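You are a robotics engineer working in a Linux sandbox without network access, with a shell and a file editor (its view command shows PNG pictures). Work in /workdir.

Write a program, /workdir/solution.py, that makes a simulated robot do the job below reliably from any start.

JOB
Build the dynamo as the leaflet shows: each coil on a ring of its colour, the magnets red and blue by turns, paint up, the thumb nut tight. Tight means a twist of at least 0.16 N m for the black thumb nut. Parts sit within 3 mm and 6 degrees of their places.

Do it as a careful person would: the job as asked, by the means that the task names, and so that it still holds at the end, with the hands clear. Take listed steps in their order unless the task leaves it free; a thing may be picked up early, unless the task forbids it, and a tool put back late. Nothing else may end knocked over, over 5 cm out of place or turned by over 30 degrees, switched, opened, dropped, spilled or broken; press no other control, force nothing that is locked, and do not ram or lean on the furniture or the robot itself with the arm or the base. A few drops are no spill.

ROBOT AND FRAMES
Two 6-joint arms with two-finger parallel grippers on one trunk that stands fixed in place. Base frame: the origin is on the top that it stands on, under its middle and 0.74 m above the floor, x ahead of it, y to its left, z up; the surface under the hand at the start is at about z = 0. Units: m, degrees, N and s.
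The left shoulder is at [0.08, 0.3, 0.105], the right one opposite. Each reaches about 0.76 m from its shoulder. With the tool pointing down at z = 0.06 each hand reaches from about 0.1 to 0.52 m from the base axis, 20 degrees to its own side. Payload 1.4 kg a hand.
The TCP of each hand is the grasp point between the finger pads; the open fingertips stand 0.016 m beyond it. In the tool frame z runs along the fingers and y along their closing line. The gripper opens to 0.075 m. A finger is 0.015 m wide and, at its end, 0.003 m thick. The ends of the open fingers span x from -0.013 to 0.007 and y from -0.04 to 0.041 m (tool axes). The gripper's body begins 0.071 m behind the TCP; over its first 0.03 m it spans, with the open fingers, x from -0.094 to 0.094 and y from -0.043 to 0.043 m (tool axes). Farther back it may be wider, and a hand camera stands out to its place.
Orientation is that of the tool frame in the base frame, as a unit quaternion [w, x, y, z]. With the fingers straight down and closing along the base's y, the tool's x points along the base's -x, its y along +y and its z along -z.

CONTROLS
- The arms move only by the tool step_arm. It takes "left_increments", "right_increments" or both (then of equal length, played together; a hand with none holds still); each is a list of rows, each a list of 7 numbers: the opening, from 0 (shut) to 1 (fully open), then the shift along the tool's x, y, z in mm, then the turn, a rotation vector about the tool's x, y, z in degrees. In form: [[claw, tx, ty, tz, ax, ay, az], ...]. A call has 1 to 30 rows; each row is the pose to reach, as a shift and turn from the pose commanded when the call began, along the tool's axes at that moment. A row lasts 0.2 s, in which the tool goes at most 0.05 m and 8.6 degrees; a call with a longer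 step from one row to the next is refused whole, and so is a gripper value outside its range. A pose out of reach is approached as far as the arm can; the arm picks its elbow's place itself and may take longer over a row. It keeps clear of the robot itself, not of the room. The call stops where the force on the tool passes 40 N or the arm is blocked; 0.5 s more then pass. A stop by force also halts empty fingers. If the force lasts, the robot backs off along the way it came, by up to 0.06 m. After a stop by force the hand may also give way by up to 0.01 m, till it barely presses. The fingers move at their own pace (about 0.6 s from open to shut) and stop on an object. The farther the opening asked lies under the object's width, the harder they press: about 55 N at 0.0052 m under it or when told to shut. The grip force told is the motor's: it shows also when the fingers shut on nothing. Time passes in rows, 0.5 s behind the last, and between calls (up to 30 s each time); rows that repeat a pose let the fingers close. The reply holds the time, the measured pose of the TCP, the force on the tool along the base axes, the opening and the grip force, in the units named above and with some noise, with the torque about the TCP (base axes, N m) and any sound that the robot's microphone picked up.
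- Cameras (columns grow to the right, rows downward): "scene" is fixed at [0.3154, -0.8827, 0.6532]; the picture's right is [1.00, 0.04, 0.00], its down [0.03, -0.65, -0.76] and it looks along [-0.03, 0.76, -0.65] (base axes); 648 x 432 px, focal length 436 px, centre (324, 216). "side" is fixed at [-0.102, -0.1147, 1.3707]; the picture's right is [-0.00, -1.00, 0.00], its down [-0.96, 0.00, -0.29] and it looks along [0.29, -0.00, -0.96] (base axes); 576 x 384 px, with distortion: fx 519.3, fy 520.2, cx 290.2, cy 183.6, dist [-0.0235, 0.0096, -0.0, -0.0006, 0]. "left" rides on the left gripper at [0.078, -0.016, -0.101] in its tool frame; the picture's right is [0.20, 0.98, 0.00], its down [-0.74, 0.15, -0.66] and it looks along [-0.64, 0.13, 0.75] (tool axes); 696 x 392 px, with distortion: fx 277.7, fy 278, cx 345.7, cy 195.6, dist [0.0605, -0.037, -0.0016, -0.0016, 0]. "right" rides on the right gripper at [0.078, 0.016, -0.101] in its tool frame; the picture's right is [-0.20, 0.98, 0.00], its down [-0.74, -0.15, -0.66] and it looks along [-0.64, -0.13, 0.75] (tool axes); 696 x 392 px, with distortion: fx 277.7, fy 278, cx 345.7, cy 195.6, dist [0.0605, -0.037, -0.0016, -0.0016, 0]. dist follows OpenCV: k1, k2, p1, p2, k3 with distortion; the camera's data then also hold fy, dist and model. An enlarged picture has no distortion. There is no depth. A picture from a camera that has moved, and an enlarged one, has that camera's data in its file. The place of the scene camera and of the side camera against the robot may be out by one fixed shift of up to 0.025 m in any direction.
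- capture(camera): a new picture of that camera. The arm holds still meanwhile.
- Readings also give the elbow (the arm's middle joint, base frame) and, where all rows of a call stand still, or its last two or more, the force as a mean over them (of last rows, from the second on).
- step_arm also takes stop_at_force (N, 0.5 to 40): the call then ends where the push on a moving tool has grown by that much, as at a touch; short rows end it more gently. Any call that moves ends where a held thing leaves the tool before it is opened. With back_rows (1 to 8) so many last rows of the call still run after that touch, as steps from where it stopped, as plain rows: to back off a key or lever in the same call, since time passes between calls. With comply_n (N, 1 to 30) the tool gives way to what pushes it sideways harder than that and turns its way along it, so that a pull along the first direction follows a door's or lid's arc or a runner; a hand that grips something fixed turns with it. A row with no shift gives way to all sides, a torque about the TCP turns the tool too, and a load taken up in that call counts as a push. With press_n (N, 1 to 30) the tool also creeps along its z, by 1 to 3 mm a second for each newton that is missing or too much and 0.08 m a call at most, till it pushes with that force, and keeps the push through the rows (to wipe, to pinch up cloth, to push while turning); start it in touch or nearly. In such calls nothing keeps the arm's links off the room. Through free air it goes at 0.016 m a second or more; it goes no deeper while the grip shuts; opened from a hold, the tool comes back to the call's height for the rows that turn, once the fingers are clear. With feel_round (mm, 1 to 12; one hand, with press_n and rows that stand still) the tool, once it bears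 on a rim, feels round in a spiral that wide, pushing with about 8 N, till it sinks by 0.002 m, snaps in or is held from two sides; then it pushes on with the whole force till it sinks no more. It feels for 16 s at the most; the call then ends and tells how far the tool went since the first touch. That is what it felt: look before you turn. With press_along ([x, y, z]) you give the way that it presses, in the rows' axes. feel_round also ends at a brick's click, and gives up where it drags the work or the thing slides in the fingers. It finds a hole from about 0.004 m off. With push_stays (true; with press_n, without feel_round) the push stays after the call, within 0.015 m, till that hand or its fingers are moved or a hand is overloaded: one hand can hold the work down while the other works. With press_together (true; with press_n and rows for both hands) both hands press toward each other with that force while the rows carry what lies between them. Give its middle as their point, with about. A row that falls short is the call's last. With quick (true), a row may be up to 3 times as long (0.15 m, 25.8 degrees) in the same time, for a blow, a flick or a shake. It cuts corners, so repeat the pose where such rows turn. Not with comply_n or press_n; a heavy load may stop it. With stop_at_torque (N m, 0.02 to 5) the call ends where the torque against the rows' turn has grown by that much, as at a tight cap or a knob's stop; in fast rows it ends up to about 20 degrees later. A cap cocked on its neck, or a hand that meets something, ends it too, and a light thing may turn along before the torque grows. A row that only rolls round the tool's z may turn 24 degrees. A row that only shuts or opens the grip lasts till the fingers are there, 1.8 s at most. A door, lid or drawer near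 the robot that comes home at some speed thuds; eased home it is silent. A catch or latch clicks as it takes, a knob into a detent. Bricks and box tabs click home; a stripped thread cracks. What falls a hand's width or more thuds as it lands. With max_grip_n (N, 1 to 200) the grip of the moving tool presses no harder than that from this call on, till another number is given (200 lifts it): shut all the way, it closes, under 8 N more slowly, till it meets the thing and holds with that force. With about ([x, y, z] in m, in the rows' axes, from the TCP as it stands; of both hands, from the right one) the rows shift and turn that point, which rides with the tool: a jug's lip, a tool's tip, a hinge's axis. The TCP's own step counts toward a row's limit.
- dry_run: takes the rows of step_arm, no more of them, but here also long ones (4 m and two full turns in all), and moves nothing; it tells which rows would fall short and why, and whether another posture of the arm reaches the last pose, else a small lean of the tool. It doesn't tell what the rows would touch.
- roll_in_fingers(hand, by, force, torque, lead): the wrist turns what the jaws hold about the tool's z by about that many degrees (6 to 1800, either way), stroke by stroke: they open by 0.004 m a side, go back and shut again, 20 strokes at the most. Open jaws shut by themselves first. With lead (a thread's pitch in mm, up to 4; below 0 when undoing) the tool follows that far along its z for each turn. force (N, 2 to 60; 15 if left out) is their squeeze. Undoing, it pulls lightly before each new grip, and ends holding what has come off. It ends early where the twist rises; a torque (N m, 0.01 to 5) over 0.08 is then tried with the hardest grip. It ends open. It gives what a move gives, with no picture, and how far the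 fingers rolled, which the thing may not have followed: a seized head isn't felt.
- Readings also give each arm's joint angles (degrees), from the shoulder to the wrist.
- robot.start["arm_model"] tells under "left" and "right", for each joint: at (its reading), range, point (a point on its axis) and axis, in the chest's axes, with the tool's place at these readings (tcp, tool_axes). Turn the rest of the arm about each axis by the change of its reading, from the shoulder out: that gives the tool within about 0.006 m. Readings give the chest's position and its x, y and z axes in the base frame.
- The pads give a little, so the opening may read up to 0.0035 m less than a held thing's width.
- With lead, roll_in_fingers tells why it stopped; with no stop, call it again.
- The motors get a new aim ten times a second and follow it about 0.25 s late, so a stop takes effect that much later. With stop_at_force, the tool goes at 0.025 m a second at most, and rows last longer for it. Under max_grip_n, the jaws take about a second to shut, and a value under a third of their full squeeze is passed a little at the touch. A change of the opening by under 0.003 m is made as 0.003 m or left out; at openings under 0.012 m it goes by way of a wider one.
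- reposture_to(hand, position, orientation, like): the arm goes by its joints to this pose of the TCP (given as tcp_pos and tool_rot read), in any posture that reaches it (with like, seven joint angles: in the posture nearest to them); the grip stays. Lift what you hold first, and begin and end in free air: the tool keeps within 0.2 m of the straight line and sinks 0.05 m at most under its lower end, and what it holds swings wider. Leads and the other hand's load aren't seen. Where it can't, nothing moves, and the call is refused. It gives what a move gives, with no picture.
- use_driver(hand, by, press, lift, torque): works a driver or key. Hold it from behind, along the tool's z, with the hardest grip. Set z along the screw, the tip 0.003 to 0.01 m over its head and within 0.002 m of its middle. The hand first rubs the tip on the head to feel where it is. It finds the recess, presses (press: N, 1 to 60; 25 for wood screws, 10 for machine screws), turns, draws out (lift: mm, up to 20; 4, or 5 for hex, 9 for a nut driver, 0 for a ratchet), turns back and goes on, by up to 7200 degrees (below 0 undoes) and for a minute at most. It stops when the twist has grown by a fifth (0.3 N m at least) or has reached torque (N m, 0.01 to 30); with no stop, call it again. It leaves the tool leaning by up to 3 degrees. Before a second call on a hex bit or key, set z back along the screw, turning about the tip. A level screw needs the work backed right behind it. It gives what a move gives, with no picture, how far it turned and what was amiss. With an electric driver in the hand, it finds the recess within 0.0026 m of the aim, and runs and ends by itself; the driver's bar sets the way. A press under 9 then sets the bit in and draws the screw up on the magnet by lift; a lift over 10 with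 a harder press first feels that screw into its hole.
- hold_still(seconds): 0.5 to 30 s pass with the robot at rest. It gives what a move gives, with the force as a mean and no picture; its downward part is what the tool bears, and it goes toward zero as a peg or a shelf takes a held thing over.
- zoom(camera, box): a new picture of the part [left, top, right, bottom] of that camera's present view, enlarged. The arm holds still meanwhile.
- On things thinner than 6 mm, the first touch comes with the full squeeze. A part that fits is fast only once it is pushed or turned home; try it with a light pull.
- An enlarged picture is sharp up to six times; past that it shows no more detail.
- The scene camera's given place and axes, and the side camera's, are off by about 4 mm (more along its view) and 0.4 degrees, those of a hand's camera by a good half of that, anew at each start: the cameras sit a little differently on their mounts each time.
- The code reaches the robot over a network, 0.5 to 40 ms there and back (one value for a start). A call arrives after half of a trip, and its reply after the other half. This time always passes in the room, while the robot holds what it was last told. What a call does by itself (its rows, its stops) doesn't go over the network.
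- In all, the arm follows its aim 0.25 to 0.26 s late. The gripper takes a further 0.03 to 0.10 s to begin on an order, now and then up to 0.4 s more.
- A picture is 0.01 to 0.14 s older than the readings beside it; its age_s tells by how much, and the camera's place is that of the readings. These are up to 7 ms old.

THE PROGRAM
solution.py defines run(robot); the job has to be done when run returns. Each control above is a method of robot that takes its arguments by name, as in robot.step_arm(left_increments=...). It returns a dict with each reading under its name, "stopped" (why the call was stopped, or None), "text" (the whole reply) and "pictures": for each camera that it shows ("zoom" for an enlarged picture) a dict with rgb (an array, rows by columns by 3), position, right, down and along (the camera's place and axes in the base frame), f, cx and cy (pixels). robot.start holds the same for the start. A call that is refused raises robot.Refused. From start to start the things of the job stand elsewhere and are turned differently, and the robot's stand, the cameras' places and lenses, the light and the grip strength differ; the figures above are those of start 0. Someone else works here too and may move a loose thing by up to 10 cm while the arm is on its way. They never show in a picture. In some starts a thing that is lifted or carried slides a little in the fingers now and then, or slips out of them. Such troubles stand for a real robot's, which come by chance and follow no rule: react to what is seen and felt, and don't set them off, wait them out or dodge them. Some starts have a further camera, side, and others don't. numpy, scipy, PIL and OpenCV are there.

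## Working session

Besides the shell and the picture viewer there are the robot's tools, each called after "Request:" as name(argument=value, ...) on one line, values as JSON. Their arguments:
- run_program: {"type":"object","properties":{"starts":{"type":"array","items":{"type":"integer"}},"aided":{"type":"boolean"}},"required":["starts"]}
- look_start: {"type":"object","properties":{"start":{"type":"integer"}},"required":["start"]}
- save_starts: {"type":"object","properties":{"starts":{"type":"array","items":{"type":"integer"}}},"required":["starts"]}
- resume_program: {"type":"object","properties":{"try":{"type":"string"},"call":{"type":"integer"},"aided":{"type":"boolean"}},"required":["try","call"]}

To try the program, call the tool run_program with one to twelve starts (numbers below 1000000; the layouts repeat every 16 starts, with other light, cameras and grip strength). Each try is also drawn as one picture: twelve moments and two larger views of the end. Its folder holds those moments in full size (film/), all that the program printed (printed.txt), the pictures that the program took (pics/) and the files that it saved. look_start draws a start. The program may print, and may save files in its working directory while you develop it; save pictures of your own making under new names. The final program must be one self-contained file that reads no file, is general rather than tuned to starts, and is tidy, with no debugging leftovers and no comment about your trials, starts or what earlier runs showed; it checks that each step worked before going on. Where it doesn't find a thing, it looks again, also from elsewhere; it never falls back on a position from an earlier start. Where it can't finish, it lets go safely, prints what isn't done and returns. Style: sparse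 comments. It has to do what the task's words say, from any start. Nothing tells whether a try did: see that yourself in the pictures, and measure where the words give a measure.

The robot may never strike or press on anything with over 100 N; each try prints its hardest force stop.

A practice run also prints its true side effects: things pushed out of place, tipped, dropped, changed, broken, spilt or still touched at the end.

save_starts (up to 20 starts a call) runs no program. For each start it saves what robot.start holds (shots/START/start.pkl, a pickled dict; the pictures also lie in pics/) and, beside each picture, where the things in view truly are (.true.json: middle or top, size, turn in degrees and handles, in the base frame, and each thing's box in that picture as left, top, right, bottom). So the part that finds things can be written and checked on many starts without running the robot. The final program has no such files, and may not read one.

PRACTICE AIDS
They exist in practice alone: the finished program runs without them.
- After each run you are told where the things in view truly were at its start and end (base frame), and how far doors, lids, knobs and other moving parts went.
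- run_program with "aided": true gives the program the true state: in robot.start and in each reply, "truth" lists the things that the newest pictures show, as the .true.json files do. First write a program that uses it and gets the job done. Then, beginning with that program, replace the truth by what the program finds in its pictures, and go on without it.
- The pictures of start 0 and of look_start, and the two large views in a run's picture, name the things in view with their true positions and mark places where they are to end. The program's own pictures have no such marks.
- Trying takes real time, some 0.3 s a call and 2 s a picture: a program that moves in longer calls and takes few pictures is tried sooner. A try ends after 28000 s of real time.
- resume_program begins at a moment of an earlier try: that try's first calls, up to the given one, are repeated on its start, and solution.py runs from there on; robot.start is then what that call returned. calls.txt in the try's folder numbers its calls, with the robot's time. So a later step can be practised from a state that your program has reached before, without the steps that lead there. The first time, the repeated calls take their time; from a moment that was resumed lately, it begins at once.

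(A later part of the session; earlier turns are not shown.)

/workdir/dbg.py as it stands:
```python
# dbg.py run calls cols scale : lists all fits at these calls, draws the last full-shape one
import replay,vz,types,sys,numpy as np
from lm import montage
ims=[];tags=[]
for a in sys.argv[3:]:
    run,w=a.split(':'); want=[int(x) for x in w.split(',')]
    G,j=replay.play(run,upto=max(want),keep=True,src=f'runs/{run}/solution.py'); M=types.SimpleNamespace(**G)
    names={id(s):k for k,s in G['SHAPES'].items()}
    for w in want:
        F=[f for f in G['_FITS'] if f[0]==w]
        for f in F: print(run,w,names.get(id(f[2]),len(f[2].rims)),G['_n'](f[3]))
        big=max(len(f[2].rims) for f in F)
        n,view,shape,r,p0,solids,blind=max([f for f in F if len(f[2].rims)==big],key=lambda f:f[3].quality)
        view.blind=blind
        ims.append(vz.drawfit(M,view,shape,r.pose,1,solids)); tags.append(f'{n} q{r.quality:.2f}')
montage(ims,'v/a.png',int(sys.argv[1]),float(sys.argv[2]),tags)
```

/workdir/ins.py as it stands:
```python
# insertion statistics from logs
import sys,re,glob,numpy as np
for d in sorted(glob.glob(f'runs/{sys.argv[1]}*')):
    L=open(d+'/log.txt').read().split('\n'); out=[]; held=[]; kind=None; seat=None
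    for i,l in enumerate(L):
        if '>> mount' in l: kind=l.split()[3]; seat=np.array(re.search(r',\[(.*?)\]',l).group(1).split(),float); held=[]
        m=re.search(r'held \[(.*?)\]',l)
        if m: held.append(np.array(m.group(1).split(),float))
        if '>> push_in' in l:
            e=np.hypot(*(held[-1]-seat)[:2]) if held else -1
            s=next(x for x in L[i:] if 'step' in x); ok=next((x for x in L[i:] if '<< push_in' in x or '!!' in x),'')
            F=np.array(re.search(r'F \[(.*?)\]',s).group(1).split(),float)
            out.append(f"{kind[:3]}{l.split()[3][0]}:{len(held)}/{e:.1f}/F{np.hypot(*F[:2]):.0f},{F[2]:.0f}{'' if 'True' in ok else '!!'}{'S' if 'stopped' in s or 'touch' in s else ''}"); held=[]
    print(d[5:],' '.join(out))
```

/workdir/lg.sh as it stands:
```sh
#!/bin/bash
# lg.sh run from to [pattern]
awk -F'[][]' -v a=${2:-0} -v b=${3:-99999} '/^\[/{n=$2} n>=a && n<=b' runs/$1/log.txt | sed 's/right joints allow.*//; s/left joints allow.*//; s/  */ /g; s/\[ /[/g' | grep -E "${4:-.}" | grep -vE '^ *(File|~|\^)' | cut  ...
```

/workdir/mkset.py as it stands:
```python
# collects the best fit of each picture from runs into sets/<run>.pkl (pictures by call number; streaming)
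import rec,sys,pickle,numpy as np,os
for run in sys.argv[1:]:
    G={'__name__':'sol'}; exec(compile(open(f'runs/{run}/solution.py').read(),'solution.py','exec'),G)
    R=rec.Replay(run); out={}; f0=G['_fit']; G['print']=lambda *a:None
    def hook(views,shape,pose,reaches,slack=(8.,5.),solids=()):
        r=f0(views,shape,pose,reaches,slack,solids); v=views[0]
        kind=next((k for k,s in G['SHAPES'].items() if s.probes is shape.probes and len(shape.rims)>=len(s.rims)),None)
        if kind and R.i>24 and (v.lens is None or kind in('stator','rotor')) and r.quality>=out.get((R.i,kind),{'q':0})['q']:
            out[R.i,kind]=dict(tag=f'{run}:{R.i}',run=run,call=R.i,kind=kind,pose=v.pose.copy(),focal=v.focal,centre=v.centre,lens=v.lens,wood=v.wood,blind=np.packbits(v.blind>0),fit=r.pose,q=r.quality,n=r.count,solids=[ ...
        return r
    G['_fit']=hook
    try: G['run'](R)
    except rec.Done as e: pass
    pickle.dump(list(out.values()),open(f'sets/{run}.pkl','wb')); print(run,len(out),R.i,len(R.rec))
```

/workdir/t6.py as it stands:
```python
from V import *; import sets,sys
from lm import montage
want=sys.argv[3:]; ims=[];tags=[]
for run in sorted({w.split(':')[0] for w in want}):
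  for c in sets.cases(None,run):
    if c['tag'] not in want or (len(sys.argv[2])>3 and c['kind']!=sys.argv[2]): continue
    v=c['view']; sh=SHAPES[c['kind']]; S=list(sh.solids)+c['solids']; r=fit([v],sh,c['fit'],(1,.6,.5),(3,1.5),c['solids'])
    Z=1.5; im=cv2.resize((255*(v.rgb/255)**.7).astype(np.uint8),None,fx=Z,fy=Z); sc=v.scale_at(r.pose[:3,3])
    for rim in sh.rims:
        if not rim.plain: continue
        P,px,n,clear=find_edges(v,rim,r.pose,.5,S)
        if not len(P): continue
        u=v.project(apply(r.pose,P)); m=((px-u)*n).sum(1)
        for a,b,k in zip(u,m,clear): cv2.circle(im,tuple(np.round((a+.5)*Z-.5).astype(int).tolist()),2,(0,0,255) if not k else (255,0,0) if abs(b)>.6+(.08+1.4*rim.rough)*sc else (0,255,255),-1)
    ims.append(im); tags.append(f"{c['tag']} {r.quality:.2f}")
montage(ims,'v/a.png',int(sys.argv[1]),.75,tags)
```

Request:
run_program(starts=[0,6,7,10,12,15], aided=true)

```text
start 0: the program ran to its end; ended at 686 s after 446 calls; force stops 0; side effects: none; picture: runs/012_start0/film.png
truly, at the start (base frame, m): yellow coil middle [0.455, 0.011, 0.009], turned -109.0 degrees; green coil middle [0.138, 0.037, 0.009], turned -83.0 degrees; white coil middle [0.326, 0.027, 0.009], turned -138.0 degrees; yellow coil middle [0.25, 0.015, 0.009], turned -117.0 degrees; green coil middle [0.329, 0.281, 0.009], turned 31.0 degrees; white coil middle [0.318, 0.163, 0.009], turned -109.0 degrees; brass shaft sleeve middle [0.438, 0.072, 0.012], turned 59.0 degrees; rotor bearing middle [0.45, -0.062, 0.005], turned 171.0 degrees; magnet rotor middle [0.407, -0.324, 0.013], turned -93.0 degrees; rotor bearing middle [0.384, 0.144, 0.005], turned 4.0 degrees; red rotor magnet middle [0.289, -0.238, 0.008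], turned -66.0 degrees; blue rotor magnet middle [0.265, -0.305, 0.008], turned -143.0 degrees; red rotor magnet middle [0.178, -0.18, 0.008], turned 11.0 degrees; blue rotor magnet middle [0.278, -0.402, 0.008], turned 86.0 degrees; black thumb nut middle [0.311, -0.54, 0.008], turned -101.0 degrees; stator plate middle [0.303, -0.11, 0.037], turned -90.0 degrees
truly, at the end (base frame, m): yellow coil middle [0.455, 0.011, 0.009], turned -109.0 degrees; green coil middle [0.357, -0.11, 0.021], turned -129.0 degrees; white coil middle [0.326, 0.027, 0.009], turned -138.0 degrees; yellow coil middle [0.25, 0.015, 0.009], turned -117.0 degrees; green coil middle [0.249, -0.11, 0.021], turned -40.0 degrees; white coil middle [0.318, 0.163, 0.009], turned -109.0 degrees; brass shaft sleeve middle [0.304, -0.11, 0.024], turned 31.0 degrees; rotor bearing middle [0.303, -0.11, 0.04], turned -131.0 degrees; magnet rotor middle [0.303, -0.109, 0.049], turned -50.0 degrees; rotor bearing middle [0.303, -0.11, 0.059], turned -58.0 degrees; red rotor magnet middle [0.358, -0.114, 0.048], turned -49.0 degrees; blue rotor magnet middle [0.308, -0.055, 0.048], turned -97.0 degrees; red rotor magnet middle [0.248, -0.104, 0.048], turned 10.0 degrees; blue rotor magnet middle [0.299, -0.164, 0.048], turned 161.0 degrees; black thumb nut middle [0.303, -0.11, 0.072], turned -146.0 degrees; stator plate middle [0.303, -0.11, 0.037], turned -90.0 degrees
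rotor is not where it was.|rotor is not where it was.|GAVE UP the blue was not fou

start 6: the program ran to its end; ended at 167 s after 133 calls; force stops 0; side effects: dyn rotor is still touched; picture: runs/012_start6/film.png
truly, at the start (base frame, m): yellow coil middle [0.362, 0.138, 0.009], turned -156.0 degrees; green coil middle [0.3, 0.117, 0.009], turned -69.0 degrees; white coil middle [0.432, 0.192, 0.009], turned -55.0 degrees; yellow coil middle [0.35, 0.296, 0.009], turned -28.0 degrees; green coil middle [0.332, 0.22, 0.009], turned 175.0 degrees; white coil middle [0.21, 0.163, 0.009], turned 65.0 degrees; brass shaft sleeve middle [0.465, 0.0, 0.012], turned 116.0 degrees; rotor bearing middle [0.497, 0.332, 0.005], turned 99.0 degrees; magnet rotor middle [0.418, -0.241, 0.013], turned -91.0 degrees; rotor bearing middle [0.283, 0.342, 0.005], turned 26.0 degrees; red rotor magnet middle [0.121, -0.041, 0.008], turned -83.0 degrees; blue rotor magnet middle [0.279, -0.152, 0.008], turned -60.0 degrees; red rotor magnet middle [0.213, -0.206, 0.008], turned 44.0 degrees; blue rotor magnet middle [0.259, -0.358, 0.008], turned 123.0 degrees; black thumb nut middle [0.333, -0.359, 0.008], turned 107.0 degrees; stator plate middle [0.303, -0.01, 0.037], turned -90.0 degrees
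truly, at the end (base frame, m): yellow coil middle [0.362, 0.138, 0.009], turned -156.0 degrees; green coil middle [0.358, -0.01, 0.021], turned -77.0 degrees; white coil middle [0.432, 0.192, 0.009], turned -55.0 degrees; yellow coil middle [0.35, 0.296, 0.009], turned -28.0 degrees; green coil middle [0.248, -0.01, 0.021], turned 132.0 degrees; white coil middle [0.21, 0.163, 0.009], turned 65.0 degrees; brass shaft sleeve middle [0.303, -0.01, 0.024], turned -154.0 degrees; rotor bearing middle [0.497, 0.332, 0.005], turned 99.0 degrees; magnet rotor middle [0.421, -0.24, 0.031], turned -91.0 degrees; rotor bearing middle [0.303, -0.01, 0.041], turned -38.0 degrees; red rotor magnet middle [0.121, -0.041, 0.008], turned -83.0 degrees; blue rotor magnet middle [0.279, -0.152, 0.008], turned -60.0 degrees; red rotor magnet middle [0.213, -0.206, 0.008], turned 44.0 degrees; blue rotor magnet middle [0.259, -0.358, 0.008], turned 123.0 degrees; black thumb nut middle [0.333, -0.359, 0.008], turned 107.0 degrees; stator plate middle [0.303, -0.01, 0.037], turned -90.0 degrees
CRASH GiveUp('the rotor could not be mounted')
rotor has shifted in the fin|rotor has shifted in the fin|rotor has shifted in the fin|rotor has shifted in the fin|rotor has shifted in the fin

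start 7: the program ran to its end; ended at 286 s after 267 calls; force stops 0; side effects: dyn magnet0 is still touched; picture: runs/012_start7/film.png
truly, at the start (base frame, m): yellow coil middle [0.206, 0.108, 0.009], turned -78.0 degrees; green coil middle [0.147, 0.115, 0.009], turned -177.0 degrees; white coil middle [0.358, 0.076, 0.009], turned -93.0 degrees; yellow coil middle [0.242, 0.248, 0.009], turned -100.0 degrees; green coil middle [0.203, 0.344, 0.009], turned 82.0 degrees; white coil middle [0.36, 0.195, 0.009], turned -66.0 degrees; brass shaft sleeve middle [0.421, 0.009, 0.012], turned -79.0 degrees; rotor bearing middle [0.41, -0.07, 0.005], turned 77.0 degrees; magnet rotor middle [0.331, -0.282, 0.013], turned 1.0 degrees; rotor bearing middle [0.273, 0.123, 0.005], turned -62.0 degrees; red rotor magnet middle [0.065, -0.155, 0.008], turned 12.0 degrees; blue rotor magnet middle [0.181, -0.318, 0.008], turned 68.0 degrees; red rotor magnet middle [0.139, -0.192, 0.008], turned 32.0 degrees; blue rotor magnet middle [0.206, -0.391, 0.008], turned -107.0 degrees; black thumb nut middle [0.296, -0.408, 0.008], turned 65.0 degrees; stator plate middle [0.253, -0.06, 0.037], turned -90.0 degrees
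truly, at the end (base frame, m): yellow coil middle [0.206, 0.108, 0.009], turned -78.0 degrees; green coil middle [0.307, -0.06, 0.021], turned 149.0 degrees; white coil middle [0.358, 0.076, 0.009], turned -93.0 degrees; yellow coil middle [0.242, 0.248, 0.009], turned -100.0 degrees; green coil middle [0.198, -0.06, 0.021], turned -8.0 degrees; white coil middle [0.36, 0.195, 0.009], turned -66.0 degrees; brass shaft sleeve middle [0.253, -0.06, 0.024], turned -102.0 degrees; rotor bearing middle [0.253, -0.06, 0.04], turned 84.0 degrees; magnet rotor middle [0.252, -0.06, 0.049], turned 43.0 degrees; rotor bearing middle [0.253, -0.06, 0.059], turned -93.0 degrees; red rotor magnet middle [0.312, -0.056, 0.059], turned -8.0 degrees; blue rotor magnet middle [0.181, -0.318, 0.008], turned 68.0 degrees; red rotor magnet middle [0.217, -0.195, 0.008], turned 24.0 degrees; blue rotor magnet middle [0.206, -0.391, 0.008], turned -107.0 degrees; black thumb nut middle [0.296, -0.408, 0.008], turned 65.0 degrees; stator plate middle [0.253, -0.06, 0.037], turned -90.0 degrees
CRASH Refused('row 1 steps farther than a row can; nothing moved')
rotor has shifted in the fin|rotor slipped out of the fin|red slipped out of the finge

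start 10: the program ran to its end; ended at 180 s after 148 calls; force stops 0; side effects: dyn rotor is still touched; picture: runs/012_start10/film.png
truly, at the start (base frame, m): yellow coil middle [0.329, 0.288, 0.009], turned -11.0 degrees; green coil middle [0.115, 0.158, 0.009], turned -115.0 degrees; white coil middle [0.235, 0.126, 0.009], turned 14.0 degrees; yellow coil middle [0.277, 0.413, 0.009], turned -10.0 degrees; green coil middle [0.365, 0.226, 0.009], turned -141.0 degrees; white coil middle [0.319, 0.135, 0.009], turned -87.0 degrees; brass shaft sleeve middle [0.262, 0.352, 0.012], turned 108.0 degrees; rotor bearing middle [0.266, 0.207, 0.005], turned 118.0 degrees; magnet rotor middle [0.396, -0.22, 0.013], turned -87.0 degrees; rotor bearing middle [0.467, 0.257, 0.005], turned 167.0 degrees; red rotor magnet middle [0.157, -0.098, 0.008], turned -57.0 degrees; blue rotor magnet middle [0.049, -0.109, 0.008], turned -135.0 degrees; red rotor magnet middle [0.191, -0.173, 0.008], turned 80.0 degrees; blue rotor magnet middle [0.268, -0.378, 0.008], turned 130.0 degrees; black thumb nut middle [0.469, -0.387, 0.008], turned 123.0 degrees; stator plate middle [0.303, -0.01, 0.037], turned -90.0 degrees
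truly, at the end (base frame, m): yellow coil middle [0.329, 0.288, 0.009], turned -11.0 degrees; green coil middle [0.249, -0.01, 0.021], turned -103.0 degrees; white coil middle [0.235, 0.126, 0.009], turned 14.0 degrees; yellow coil middle [0.277, 0.413, 0.009], turned -10.0 degrees; green coil middle [0.359, -0.01, 0.021], turned -174.0 degrees; white coil middle [0.319, 0.135, 0.009], turned -87.0 degrees; brass shaft sleeve middle [0.303, -0.01, 0.024], turned 41.0 degrees; rotor bearing middle [0.303, -0.01, 0.041], turned 89.0 degrees; magnet rotor middle [0.398, -0.268, 0.029], turned -95.0 degrees; rotor bearing middle [0.467, 0.257, 0.005], turned 167.0 degrees; red rotor magnet middle [0.157, -0.098, 0.008], turned -57.0 degrees; blue rotor magnet middle [0.049, -0.109, 0.008], turned -135.0 degrees; red rotor magnet middle [0.191, -0.173, 0.008], turned 80.0 degrees; blue rotor magnet middle [0.268, -0.378, 0.008], turned 130.0 degrees; black thumb nut middle [0.469, -0.387, 0.008], turned 123.0 degrees; stator plate middle [0.303, -0.01, 0.037], turned -90.0 degrees
CRASH GiveUp('the rotor could not be mounted')
rotor has shifted in the fin|rotor has shifted in the fin|rotor has shifted in the fin|rotor has shifted in the fin|rotor has shifted in the fin

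start 12: the program ran to its end; ended at 288 s after 228 calls; force stops 2, the hardest at 44 N; side effects: dyn magnet2 is still touched; picture: runs/012_start12/film.png
truly, at the start (base frame, m): yellow coil middle [0.43, 0.087, 0.009], turned -97.0 degrees; green coil middle [0.178, -0.05, 0.009], turned -170.0 degrees; white coil middle [0.35, 0.033, 0.009], turned 155.0 degrees; yellow coil middle [0.142, 0.187, 0.009], turned 112.0 degrees; green coil middle [0.425, 0.019, 0.009], turned 141.0 degrees; white coil middle [0.188, 0.026, 0.009], turned -129.0 degrees; brass shaft sleeve middle [0.38, 0.16, 0.012], turned -32.0 degrees; rotor bearing middle [0.446, -0.102, 0.005], turned 62.0 degrees; magnet rotor middle [0.385, -0.33, 0.013], turned -88.0 degrees; rotor bearing middle [0.371, 0.096, 0.005], turned -174.0 degrees; red rotor magnet middle [0.223, -0.228, 0.008], turned -135.0 degrees; blue rotor magnet middle [0.154, -0.238, 0.008], turned -178.0 degrees; red rotor magnet middle [0.268, -0.342, 0.008], turned -90.0 degrees; blue rotor magnet middle [0.194, -0.354, 0.008], turned -171.0 degrees; black thumb nut middle [0.508, -0.483, 0.008], turned -2.0 degrees; stator plate middle [0.303, -0.11, 0.037], turned -90.0 degrees
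truly, at the end (base frame, m): yellow coil middle [0.43, 0.087, 0.009], turned -97.0 degrees; green coil middle [0.358, -0.11, 0.021], turned 158.0 degrees; white coil middle [0.35, 0.033, 0.009], turned 155.0 degrees; yellow coil middle [0.142, 0.187, 0.009], turned 112.0 degrees; green coil middle [0.248, -0.11, 0.021], turned -174.0 degrees; white coil middle [0.188, 0.026, 0.009], turned -129.0 degrees; brass shaft sleeve middle [0.303, -0.11, 0.024], turned -68.0 degrees; rotor bearing middle [0.303, -0.11, 0.06], turned 90.0 degrees; magnet rotor middle [0.303, -0.11, 0.05], turned -42.0 degrees; rotor bearing middle [0.303, -0.11, 0.041], turned 61.0 degrees; red rotor magnet middle [0.357, -0.108, 0.044], turned -125.0 degrees; blue rotor magnet middle [0.154, -0.238, 0.008], turned -178.0 degrees; red rotor magnet middle [0.349, -0.114, 0.061], turned -44.0 degrees; blue rotor magnet middle [0.194, -0.354, 0.008], turned -171.0 degrees; black thumb nut middle [0.508, -0.483, 0.008], turned -2.0 degrees; stator plate middle [0.303, -0.11, 0.037], turned -90.0 degrees
CRASH Refused('row 1 steps farther than a row can; nothing moved')
bearing is not where it was.

start 15: the program ran to its end; ended at 794 s after 333 calls; force stops 0; side effects: none; picture: runs/012_start15/film.png
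truly, at the start (base frame, m): yellow coil middle [0.357, 0.224, 0.009], turned -84.0 degrees; green coil middle [0.289, 0.151, 0.009], turned -177.0 degrees; white coil middle [0.469, 0.08, 0.009], turned 4.0 degrees; yellow coil middle [0.109, 0.157, 0.009], turned -179.0 degrees; green coil middle [0.447, 0.285, 0.009], turned -37.0 degrees; white coil middle [0.169, 0.202, 0.009], turned -144.0 degrees; brass shaft sleeve middle [0.475, -0.039, 0.012], turned -178.0 degrees; rotor bearing middle [0.4, 0.151, 0.005], turned 10.0 degrees; magnet rotor middle [0.41, -0.226, 0.013], turned -88.0 degrees; rotor bearing middle [0.28, 0.211, 0.005], turned 147.0 degrees; red rotor magnet middle [0.232, -0.147, 0.008], turned -121.0 degrees; blue rotor magnet middle [0.27, -0.212, 0.008], turned -3.0 degrees; red rotor magnet middle [0.181, -0.213, 0.008], turned 155.0 degrees; blue rotor magnet middle [0.159, -0.296, 0.008], turned -136.0 degrees; black thumb nut middle [0.232, -0.48, 0.008], turned -45.0 degrees; stator plate middle [0.303, -0.01, 0.037], turned -90.0 degrees
truly, at the end (base frame, m): yellow coil middle [0.357, 0.224, 0.009], turned -84.0 degrees; green coil middle [0.357, -0.01, 0.021], turned 170.0 degrees; white coil middle [0.469, 0.08, 0.009], turned 4.0 degrees; yellow coil middle [0.109, 0.157, 0.009], turned -179.0 degrees; green coil middle [0.249, -0.01, 0.021], turned -94.0 degrees; white coil middle [0.169, 0.202, 0.009], turned -144.0 degrees; brass shaft sleeve middle [0.303, -0.009, 0.024], turned -60.0 degrees; rotor bearing middle [0.303, -0.01, 0.04], turned -18.0 degrees; magnet rotor middle [0.303, -0.009, 0.049], turned -49.0 degrees; rotor bearing middle [0.303, -0.01, 0.059], turned 120.0 degrees; red rotor magnet middle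 [0.358, -0.013, 0.048], turned -118.0 degrees; blue rotor magnet middle [0.308, 0.045, 0.048], turned 69.0 degrees; red rotor magnet middle [0.248, -0.005, 0.048], turned -180.0 degrees; blue rotor magnet middle [0.299, -0.064, 0.048], turned -41.0 degrees; black thumb nut middle [0.303, -0.01, 0.074], turned -117.0 degrees; stator plate middle [0.303, -0.01, 0.037], turned -90.0 degrees
```

```bash
cd /workdir
for s in 0 15; do n=$(grep -m1 "NUT lowered" runs/012_start$s/log.txt | sed 's/\[\([0-9]*\)\].*/\1/'); echo == $s; awk -F'[][]' -v a=$((n-1)) '/^\[/{n=$2} n>=a' runs/012_start$s/log.txt | sed 's/right joints allow[^|]*|*//; s/left joints allow[^|]*|*//; s/  */ /g; s/\[ /[/g' | cut -c1-420 | head -42; done
```

```text
== 0
[424] << sight rotor [306.94 -114.79 36.03] tilt [0.18 -0.12] yaw -5.8 q 0.86 n 509 moved 0.2 held [-0.25 -0.37 43.37] tilt [-0.08 -0.07]
[425] step r 7 [0. -0.5 -0.33 12.37 -0. 0. 0. ] {'stop_at_force': 8} -> [304.3 -107.5 91.4] F [-2.5 -1.7 -0.9] w 30.8 t 505.6 stopped in row 7 (right hand): the force on the tool changed by as much as was asked; the commanded pose now lies on the row's line, as far along as the tool got 
[425] NUT lowered [0.4 -0.62 7.78]
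[426] << look_in_hand right fit([307.07 -115.65 71.64] tilt [0.1 -0.28] yaw 70.0 q 0.98 n 204) local [1.59 -0.35 19.04] [0.53 1.12]
[426] NUT seen [0.28 -0.72 7.62] [36.76 309.92 90.68 0.07 0.02 0. ]
[426] NUT mode 0
[427] roll r 1 [0 0 0 0 0 0 0] {'by': 450, 'force': 20, 'torque': 0.3, 'lead': 1.5} -> [304.6 -107.7 89.2] F [2.5 1. 0.5] w 48.0 t 537.0 fingers rolled: 450.0 | strokes: 4
[427] NUT rolled [0.86 1.16 4.73] [36.57 310.61 87.75 -88.19 0.02 0.01]
[428] NUT at [0.27 0.16 5.82] tilt [-0.31 0.41] yaw -12.6 0.94
[429] << sight rotor [307.33 -113.9 35.94] tilt [-0.45 0.21] yaw -5.9 q 0.78 n 529 moved 0.3
[430] roll r 1 [0 0 0 0 0 0 0] {'by': 450, 'force': 20, 'torque': 0.3, 'lead': 1.5} -> [304.6 -107.3 88.7] F [0.4 -0.2 0.6] w 48.0 t 580.4 fingers rolled: 450.0 | strokes: 4
[430] NUT rolled [1.01 -1.14 5. ] [36.69 310.16 88.05 3.64 -0. 0. ]
[431] NUT at [0.45 -1.43 4.96] tilt [-0.66 0.46] yaw 79.2 0.91
[432] << sight rotor [307.41 -115.28 36.16] tilt [0.21 0.03] yaw -5.9 q 0.78 n 582 moved 0.2
[433] roll r 1 [0 0 0 0 0 0 0] {'by': 450, 'force': 20, 'torque': 0.3, 'lead': 1.5} -> [303.7 -107.3 87.8] F [-1.4 -0.8 -2.1] w 48.0 t 613.4 fingers rolled: 450.0 | strokes: 4
[433] NUT rolled [0.4 0.88 3.22] [36.71 310.07 86.3 -85.85 -0.01 0.01]
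[434] NUT at [-0.8 1.23 2.98] tilt [0.06 1.49] yaw -10.3 0.9
[435] << sight rotor [307.24 -113.86 35.62] tilt [-0.52 0.19] yaw -5.8 q 0.83 n 527 moved 0.43
[436] roll r 1 [0 0 0 0 0 0 0] {'by': 450, 'force': 20, 'torque': 0.3, 'lead': 1.5} -> [302.5 -107.9 84.9] F [-1.9 -0.5 -0.3] w 48.0 t 655.8 fingers rolled: 450.0 | strokes: 4
[436] NUT rolled [-1.04 -0.48 0.79] [36.76 308.74 83.85 -59.93 -0.01 0.01]
[437] NUT at [-3.82 1.64 5.32] tilt [0.92 4. ] yaw 15.8 0.91
[438] << sight rotor [307.21 -114.77 35.89] tilt [-0.28 -0. ] yaw -6.0 q 0.81 n 542 moved 0.14
[439] roll r 1 [0 0 0 0 0 0 0] {'by': 450, 'force': 20, 'torque': 0.3, 'lead': 1.5} -> [304.5 -107.8 84.9] F [0. 1.8 2.1] w 48.0 t 682.6 the twist at the wrist rose to the torque asked for fingers rolled: 115.0 | strokes: 3 | stopped: the twist at the wrist rose to the torque asked for
[439] NUT rolled [1.87 -2.47 1.68] [36.56 309.53 84.72 34.62 -0.01 0.01]
[440] NUT at [0.22 -4.46 3.98] tilt [-3.06 1.28] yaw 110.1 0.84
[441] << sight rotor [307.96 -115.76 36.48] tilt [0.4 0.14] yaw -6.0 q 0.81 n 568 moved 0.57
[442] step r 1 [0.67 0. 0. 0. 0. 0. 0. ] -> [304.4 -107.7 84.8] F [-1. -0.7 -0.9] w 50.7 t 684.3 
[443] step r 4 [0.67 0.19 0.3 -35. -0. -0. -0. ] -> [304. -108.2 118.1] F [0.2 0.3 -1.4] w 50.7 t 685.6 
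[444] << sight rotor [307.52 -115.56 36.45] tilt [0.32 0.12] yaw -5.9 q 0.89 n 523 moved 0.38
[445] << see_in_seat right nut seat(rotor,[0. 0. 28.]) = [-1.65 -3.54 3.54] tilt [-3.64 1.75] yaw 0.4 fit([305.58 -119.09 67.97] tilt [-3.12 2.23] yaw -5.4 q 0.89 n 222)
== 15
[303] << sight rotor [299.37 -7.05 35.91] tilt [0.03 -0.23] yaw -3.9 q 0.92 n 450 moved 0.37 held [0.1 0.53 43.29] tilt [0.56 -0.32] 
[304] step r 7 [0. 0.79 -0.6 12.27 0. -0. -0. ] {'stop_at_force': 8} -> [302.6 -6.7 92.6] F [-2.6 -3.7 -2. ] w 31.0 t 343.6 stopped in row 6 (right hand): the force on the tool changed by as much as was asked; the commanded pose now lies on the row's line, as far along as the tool got 
[304] NUT lowered [1.14 0.36 7.38]
[305] << look_in_hand right fit([299.89 -7.37 71.53] tilt [-0.21 -0.29] yaw 98.0 q 0.97 n 217) local [-0.72 -0.4 18.86] [-0.74 1.63]
[305] NUT seen [0.68 -0.26 7.62] [50.67 377.44 90.39 -0.21 0.02 -0.01]
[305] NUT mode 1
[306] step r 12 [0 0 0 0 0 0 60] {'press_n': 4} -> [301.9 -6.9 92. ] F [2.4 1.7 5. ] w 31.0 t 346.7 
[306] NUT turned [0.99 -0.55 6.71]
[307] << look_in_hand right fit([300.33 -7.67 70.92] tilt [-0.49 0.19] yaw 38.4 q 0.94 n 216) local [-0.85 -0.37 18.57] [0.93 1.51]
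[307] NUT seen [1.13 -0.53 7.01]
[308] roll r 1 [0 0 0 0 0 0 0] {'by': 450, 'force': 20, 'torque': 0.3, 'lead': 1.5} -> [304.4 -6.9 91.5] F [1. 0.6 1.6] w 74.7 t 434.6 fingers rolled: 322.0 | strokes: 6
[308] NUT rolled [4.06 -1.16 6.13] [50.24 380.08 88.64 -96.29 0.02 -0. ]
[309] NUT at [2.05 -0.45 5.21] tilt [-0.52 -0.01] yaw 5.5 0.97
[310] << sight rotor [300.6 -6.61 35.51] tilt [-0.34 -0.1 ] yaw -4.1 q 0.84 n 537 moved 0.53
[311] roll r 1 [0 0 0 0 0 0 0] {'by': 450, 'force': 20, 'torque': 0.3, 'lead': 1.5} -> [303.4 -6.5 94.5] F [-1.5 -1.1 0.4] w 72.2 t 501.5 fingers rolled: 260.0 | strokes: 6
[311] NUT rolled [2.79 -1.2 9.3 ] [50.39 379.34 91.8 -104.12 0.02 -0. ]
[312] NUT at [1.5 -0.49 4.52] tilt [-0.63 0.33] yaw -2.2 0.97
[313] << sight rotor [300.44 -6.67 35.69] tilt [-0.43 -0.02] yaw -4.0 q 0.81 n 528 moved 0.32
[314] roll r 1 [0 0 0 0 0 0 0] {'by': 450, 'force': 20, 'torque': 0.3, 'lead': 1.5} -> [302.6 -4.8 93. ] F [1.2 1.6 0.4] w 71.0 t 567.2 fingers rolled: 254.0 | strokes: 5
[314] NUT rolled [1.63 0.18 7.99] [50.65 379.88 90.49 -102.4 0.02 0. ]
[315] NUT at [0.92 -0.15 4.46] tilt [-0.09 0.57] yaw -0.3 0.93
[316] << sight rotor [300.16 -6.68 35.96] tilt [-0.31 -0.01] yaw -4.1 q 0.83 n 528 moved 0.29
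[317] roll r 1 [0 0 0 0 0 0 0] {'by': 450, 'force': 20, 'torque': 0.3, 'lead': 1.5} -> [302.2 -6.4 91.7] F [1.5 1.9 -0.1] w 75.0 t 647.8 fingers rolled: 360.0 | strokes: 6
[317] NUT rolled [1.11 -1.81 6.72] [50.54 378.15 89.21 -99.93 0.02 0.01]
[318] NUT at [-0.78 1.19 4.64] tilt [0.92 1.79] yaw 2.1 0.91
[319] << sight rotor [299.64 -6.6 35.99] tilt [-0.24 0.04] yaw -4.0 q 0.85 n 535 moved 0.42
[320] roll r 1 [0 0 0 0 0 0 0] {'by': 450, 'force': 20, 'torque': 0.3, 'lead': 1.5} -> [302.1 -5.6 92.7] F [0.9 2.5 1.7] w 31.0 t 677.5 the arm has no room for the strokes fingers rolled: 26.0 | strokes: 3 | stopped: the arm has no room for the strokes
[320] NUT rolled [1.32 -1.54 7.6 ] [50.54 378.57 90.08 -106.7 0.02 0.01]
[321] NUT at [-0.47 1.72 6. ] tilt [0.4 3.15] yaw -4.7 0.83
[322] << sight rotor [300.29 -7.08 35.86] tilt [-0.37 0.03] yaw -4.0 q 0.81 n 484 moved 0.16
[323] roll r 1 [0 0 0 0 0 0 0] {'by': 450, 'force': 20, 'torque': 0.3, 'lead': 1.5} -> [302.8 -6.3 95.2] F [-2.3 -2.8 0.4] w 30.7 t 725.6 the arm has no room for the strokes fingers rolled: 125.0 | strokes: 5 | stopped: the arm has no room for the strokes
[323] NUT rolled [1.98 -2.34 10.25] [50.41 378.42 92.72 -105.26 0.01 0.02]
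[324] NUT at [-0.07 1.37 4.8 ] tilt [1.27 1.69] yaw -3.4 0.81
[325] << sight rotor [300.23 -7.07 35.81] tilt [-0.39 0.13] yaw -4.0 q 0.81 n 493 moved 0.19
[326] roll r 1 [0 0 0 0 0 0 0] {'by': 450, 'force': 20, 'torque': 0.3, 'lead': 1.5} -> [302.3 -5.7 95.3] F [-1.3 0.1 -0.2] w 71.0 t 789.5 fingers rolled: 235.0 | strokes: 5
[326] NUT rolled [1.46 -1.49 10.51] [50.54 378.57 93. -103.59 0.02 0.01]
[327] NUT at [0.88 -0.4 2.11] tilt [0.01 1.39] yaw -1.6 0.9
[328] << sight rotor [300.4 -7.24 35.9 ] tilt [-0.29 0.08] yaw -4.0 q 0.83 n 534 moved 0.19
[329] step r 1 [0.67 0. 0. 0. 0. 0. 0. ] -> [302.7 -4.6 96. ] F [0. 0.1 0.8] w 50.0 t 791.9 
[330] step r 4 [0.67 0.66 0.25 -34.99 0. 0. 0. ] -> [302.7 -4.5 130.8] F [-2.5 -2.1 -0.9] w 50.0 t 793.2 
[331] << sight rotor [299.91 -7.05 36.03] tilt [-0.32 0.06] yaw -3.8 q 0.87 n 499 moved 0.12
[332] << see_in_seat right nut seat(rotor,[0. 0. 28.]) = [0.3 -1.49 0.25] tilt [-0.38 -0.07] yaw 0.0 fit([300.14 -8.4 64.29] tilt [-0.7 0.01] yaw -3.8 q 0.91 n 213)
```

```bash
cd /workdir && for s in 0 6 7 10 12 15; do echo == $s; W=200 ./lg.sh 012_start$s 0 9999 '!!|REFUSED|>> tamp' | head -8; done; python3 ins.py 012; echo; W=230 ./lg.sh 012_start12 196 999 | grep -v plan | tail -42
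```

```text
== 0
[160] >> tamp right bearing seat(rotor,[0. 0. 19.])
[208] !! sight the rotor is not where it was fit([307.69 -116.99 37.27] tilt [-2.68 2.42] yaw -8.4 q 0.64 n 322)
[227] !! sight the rotor is not where it was fit([307.54 -114.33 36.23] tilt [-3.98 0.69] yaw -7.8 q 0.65 n 321)
[262] >> tamp right red seat(rotor,[-55. 0. 4.])
[295] >> tamp right blue seat(rotor,[-0. -55. 4.])
[305] >> tamp right blue seat(rotor,[-0. -55. 4.])
[315] >> tamp right blue seat(rotor,[-0. -55. 4.])
[329] >> tamp right blue seat(rotor,[-0. -55. 4.])
== 6
[117] !! look_in_hand Trouble the rotor has shifted in the fingers fit([415.41 -240.6 -1.21] tilt [-0.92 0.06] yaw 42.2 q 0.61 n 596)
[121] !! look_in_hand Trouble the rotor has shifted in the fingers fit([419.33 -241.03 16.38] tilt [-0.69 0.22] yaw 42.3 q 0.60 n 596)
[125] !! look_in_hand Trouble the rotor has shifted in the fingers fit([418.48 -239.93 16.49] tilt [-0.68 0.11] yaw 42.5 q 0.62 n 596)
[129] !! look_in_hand Trouble the rotor has shifted in the fingers fit([419.23 -240.44 17.13] tilt [-1.12 -0.16] yaw 42.5 q 0.61 n 596)
[133] !! look_in_hand Trouble the rotor has shifted in the fingers fit([419.05 -240.53 16.71] tilt [-0.9 -0.02] yaw 42.4 q 0.62 n 596)
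[133] !! mount GiveUp the rotor could not be mounted
== 7
[130] !! look_in_hand Trouble the rotor has shifted in the fingers fit([263.19 -50.1 81.61] tilt [0.66 -0.34] yaw 6.3 q 0.52 n 603)
[201] >> tamp left bearing seat(rotor,[0. 0. 19.])
[266] REFUSED step_arm row 1 steps farther than a row can; nothing moved
== 10
[132] !! look_in_hand Trouble the rotor has shifted in the fingers fit([388.95 -220.95 -0.82] tilt [-0.79 0.18] yaw -44.5 q 0.60 n 609)
[136] !! look_in_hand Trouble the rotor has shifted in the fingers fit([389.47 -270.14 16.49] tilt [-0.62 0.12] yaw -52.6 q 0.60 n 609)
[140] !! look_in_hand Trouble the rotor has shifted in the fingers fit([388.63 -269.6 16.94] tilt [-0.77 0.7 ] yaw -52.4 q 0.61 n 609)
[144] !! look_in_hand Trouble the rotor has shifted in the fingers fit([389.81 -270.28 14.95] tilt [-0.73 0.13] yaw -52.3 q 0.60 n 609)
[148] !! look_in_hand Trouble the rotor has shifted in the fingers fit([390.32 -269.39 15.16] tilt [-0.74 0.12] yaw -52.3 q 0.62 n 609)
[148] !! mount GiveUp the rotor could not be mounted
== 12
[91] !! close_look Trouble the bearing is not where it was fit([443.88 -98.66 4.14] tilt [-0. -0.] yaw -0.0 q 0.01 n 175)
[227] REFUSED step_arm row 1 steps farther than a row can; nothing moved
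== 15
[179] >> tamp right red seat(rotor,[55. 0. 4.])
[231] >> tamp right red seat(rotor,[-55. 0. 4.])
[277] >> tamp right blue seat(rotor,[-0. -55. 4.])
012_start0 grer:2/0.6/F5,7 grel:3/0.5/F7,6 slel:3/0.3/F4,6 bear:3/0.2/F1,5 rotr:0/-1.0/F4,11 bear:2/0.5/F5,9 redr:3/0.6/F1,0 blur:4/0.2/F0,4 redr:3/0.4/F1,1 blur:4/0.3/F0,5
012_start10 grel:4/0.7/F6,8 grel:4/0.4/F4,9 slel:3/0.4/F6,10 beal:4/0.6/F1,7
012_start12 grer:3/0.3/F4,8 grer:3/0.5/F3,12 slel:4/0.4/F3,2 bear:3/0.4/F4,8 rotr:0/-1.0/F4,8 bear:2/0.5/F1,2S redr:3/0.8/F1,2 redr:8/1.3/F1,15!!S redr:8/3.1/F5,-0!!S
012_start15 grel:6/0.7/F5,5 grel:3/0.6/F2,7 sler:6/0.2/F5,6 beal:3/0.5/F5,6 rotr:0/-1.0/F5,9 beal:3/0.5/F6,8 redr:3/0.7/F2,2 blur:3/0.2/F6,1 redr:3/0.3/F2,2 blur:3/0.7/F2,4
012_start6 grel:4/0.7/F5,9 grel:4/0.9/F1,6 slel:3/0.4/F2,8 beal:3/0.3/F5,7
012_start7 grer:3/0.7/F3,8 grel:3/0.2/F4,8 slel:3/0.5/F3,8 bear:3/0.3/F4,9 rotr:0/-1.0/F4,9 beal:3/0.7/F5,10

[205] << sight rotor [303.77 -111.32 36.84] tilt [-0.66 2.29] yaw 3.7 q 0.95 n 482 moved 0.72 held [53.65 -2.39 17.39] tilt [-0.71 -1.05]
[206] step r 7 [0. -2.62 0.87 1.4 -1.14 0.54 0.04] -> [354.1 -105.4 72.6] F [4.9 1.1 21.4] w 23.8 t 250.5 stops so far: 1, the hardest at 44 N
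[208] << look_in_hand right fit([357.84 -109.92 53.64] tilt [0.06 2.51] yaw 47.5 q 0.97 n 119) local [-0.24 -0.03 22.01] [0.59 0.22]
[208] << sight rotor [303.32 -111.24 36.38] tilt [-0.46 2.3 ] yaw 3.8 q 0.98 n 488 moved 0.26 held [53.53 -2.29 19.32] tilt [0.48 0.14]
[209] step r 7 [0. -2.06 0.9 2.93 0. 0.01 0. ] -> [352.7 -105.8 71.3] F [3.3 0.4 23.2] w 23.8 t 253.0 stops so far: 1, the hardest at 44 N
[210] << sight rotor [302.29 -111.43 35.66] tilt [-0.44 2.36] yaw 3.9 q 0.97 n 489 moved 0.62 held [53.34 -2.38 19.35] tilt [0.24 0.39]
[211] step r 7 [0. -2.26 0.88 2.94 0. 0.01 0. ] -> [352.4 -105.1 70.7] F [4.7 -0.3 27.3] w 23.8 t 255.2 stops so far: 1, the hardest at 44 N
[212] << sight rotor [302.45 -110.98 35.62] tilt [-0.76 2.27] yaw 4.0 q 0.97 n 491 moved 0.57 held [53.25 -2.34 19.33] tilt [0.09 0.38]
[213] step r 7 [0. -2.33 0.81 2.91 0. 0.01 0. ] -> [352.3 -105. 69.4] F [6.2 -0.8 30.2] w 23.8 t 257.4 stops so far: 1, the hardest at 44 N
[214] << sight rotor [302.71 -110.95 35.13] tilt [-0.97 2.12] yaw 4.1 q 0.96 n 487 moved 0.79 held [53.13 -2.32 19.29] tilt [0. 0.48]
[215] step r 7 [0. -2.41 0.75 2.87 0. 0.01 0. ] -> [352.6 -104.8 67.9] F [6.9 -1. 31.2] w 23.8 t 259.6 stops so far: 1, the hardest at 44 N
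[216] << sight rotor [302.94 -110.79 34.77] tilt [-1.06 2.14] yaw 4.2 q 0.96 n 489 moved 0.98 held [53.03 -2.3 19.28] tilt [-0.14 1.11]
[217] step r 7 [0. -2.07 0.84 2.94 0.44 -1.02 -0.05] -> [351.5 -104.7 66.4] F [6.3 -0.3 33.3] w 23.8 t 261.9 stops so far: 1, the hardest at 44 N
[218] << sight rotor [302.83 -110.63 34.58] tilt [-0.97 2.08] yaw 4.3 q 0.96 n 488 moved 1.11 held [52.77 -2.21 19.22] tilt [-0.26 -0.02]
[219] step r 7 [0. -2.62 0.55 2.8 0. 0.01 0. ] -> [351.5 -104.2 66.1] F [6.1 0.6 37.2] w 23.8 t 264.1 stops so far: 1, the hardest at 44 N
[220] << sight rotor [302.89 -110.4 35.11] tilt [-1.25 1.98] yaw 4.4 q 0.97 n 490 moved 0.76 held [52.77 -2.11 19.2 ] tilt [-0.34 0.36]
[221] step r 7 [0. -2.6 0.47 2.76 0. 0. 0. ] -> [349.3 -107.2 73.5] F [0. -1.4 13.7] w 23.8 t 266.2 stopped in row 7 (right hand): the force on the tool passed its limit at 42 N (the readings are from after the stop); the commande
[221] >> push_in right seat(rotor,[55. 0. 4.]) [357.83 -106.11 36.92] tilt [-1.25 1.98] yaw 4.4 True
[222] step r 9 [0. -8.32 0.86 25.3 0.01 0.02 0. ] {'stop_at_force': 14.0} -> [347. -109.1 72.3] F [-4.3 -2.5 -0.3] w 23.8 t 268.0 stopped in row 6 (right hand): the force on the tool changed by as much as was asked; the commanded 
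[223] step r 2 [0. 0. 0. 0. 0. 0. 0.] {'press_n': 8, 'feel_round': 4, 'press_along': [-0.07, 0.01, 1.0]} -> [350.3 -110.9 70.7] F [-4.3 -2. 5.7] w 23.8 t 284.9 the right tool went since the first touch: [0.0014, -0.0006, -0.0002] 
[224] step r 7 [0. -3.61 -1.58 22.18 -0. 0. 0. ] {'stop_at_force': 14.0} -> [347.9 -111.9 72.5] F [-4.2 -2.3 -1.3] w 23.8 t 286.1 stopped in row 3 (right hand): the force on the tool changed by as much as was asked; the commanded 
[225] step r 2 [0. -1.18 -0.53 6.87 -0. 0. 0. ] -> [348.1 -112. 70.5] F [5.6 2.4 15.1] w 23.8 t 287.0 stops so far: 2, the hardest at 44 N
[225] << push_in = False
[227] << look_in_hand right fit([354.41 -114.83 53.44] tilt [-4.59 17.73] yaw 49.8 q 0.87 n 124) local [-4.94 -0.49 24.4 ] [-8.16 -4.87]
[227] << sight rotor [304.81 -112.28 39.02] tilt [0.95 1.29] yaw 4.0 q 0.99 n 534 moved 2.35 held [47.97 -5.36 13.27] tilt [-4.65 17.1 ]
[227] REFUSED step_arm row 1 steps farther than a row can; nothing moved
[227] Traceback (most recent call last):
 try: _run(robot if getattr(robot, 'replay', 0) is True else _Rec(robot))
 Job(robot).build()
 mount(kind, Seat(rotor, pocket + UP * DISC_TOP, POCKET_TOP))
 try: return self.mount(kind, seat)
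 try: r = f(self, *a, **k)
 self.insert(arm, seat, tool)
 if not any(self.push_in(arm, seat, self.line_up(arm, seat), attempt > 0) for attempt in range(3)):
 if not any(self.push_in(arm, seat, self.line_up(arm, seat), attempt > 0) for attempt in range(3)):
 arm.creep(carrying(part, arm.tool, goal if tilt > 0.8 else frame(goal[:3, 3], part.pose[:3, :3])))
 self.send(self.rows([frame(back * share) @ goal for share in (0.6, 1, 0.8, 0.55, 0.3, 0.13, 0)]))
 return self.note(self.robot.step_arm(**{self.name + '_increments': rows}, **options))
 try: r = f(**kw)
Refused: row 1 steps farther than a row can; nothing moved
```

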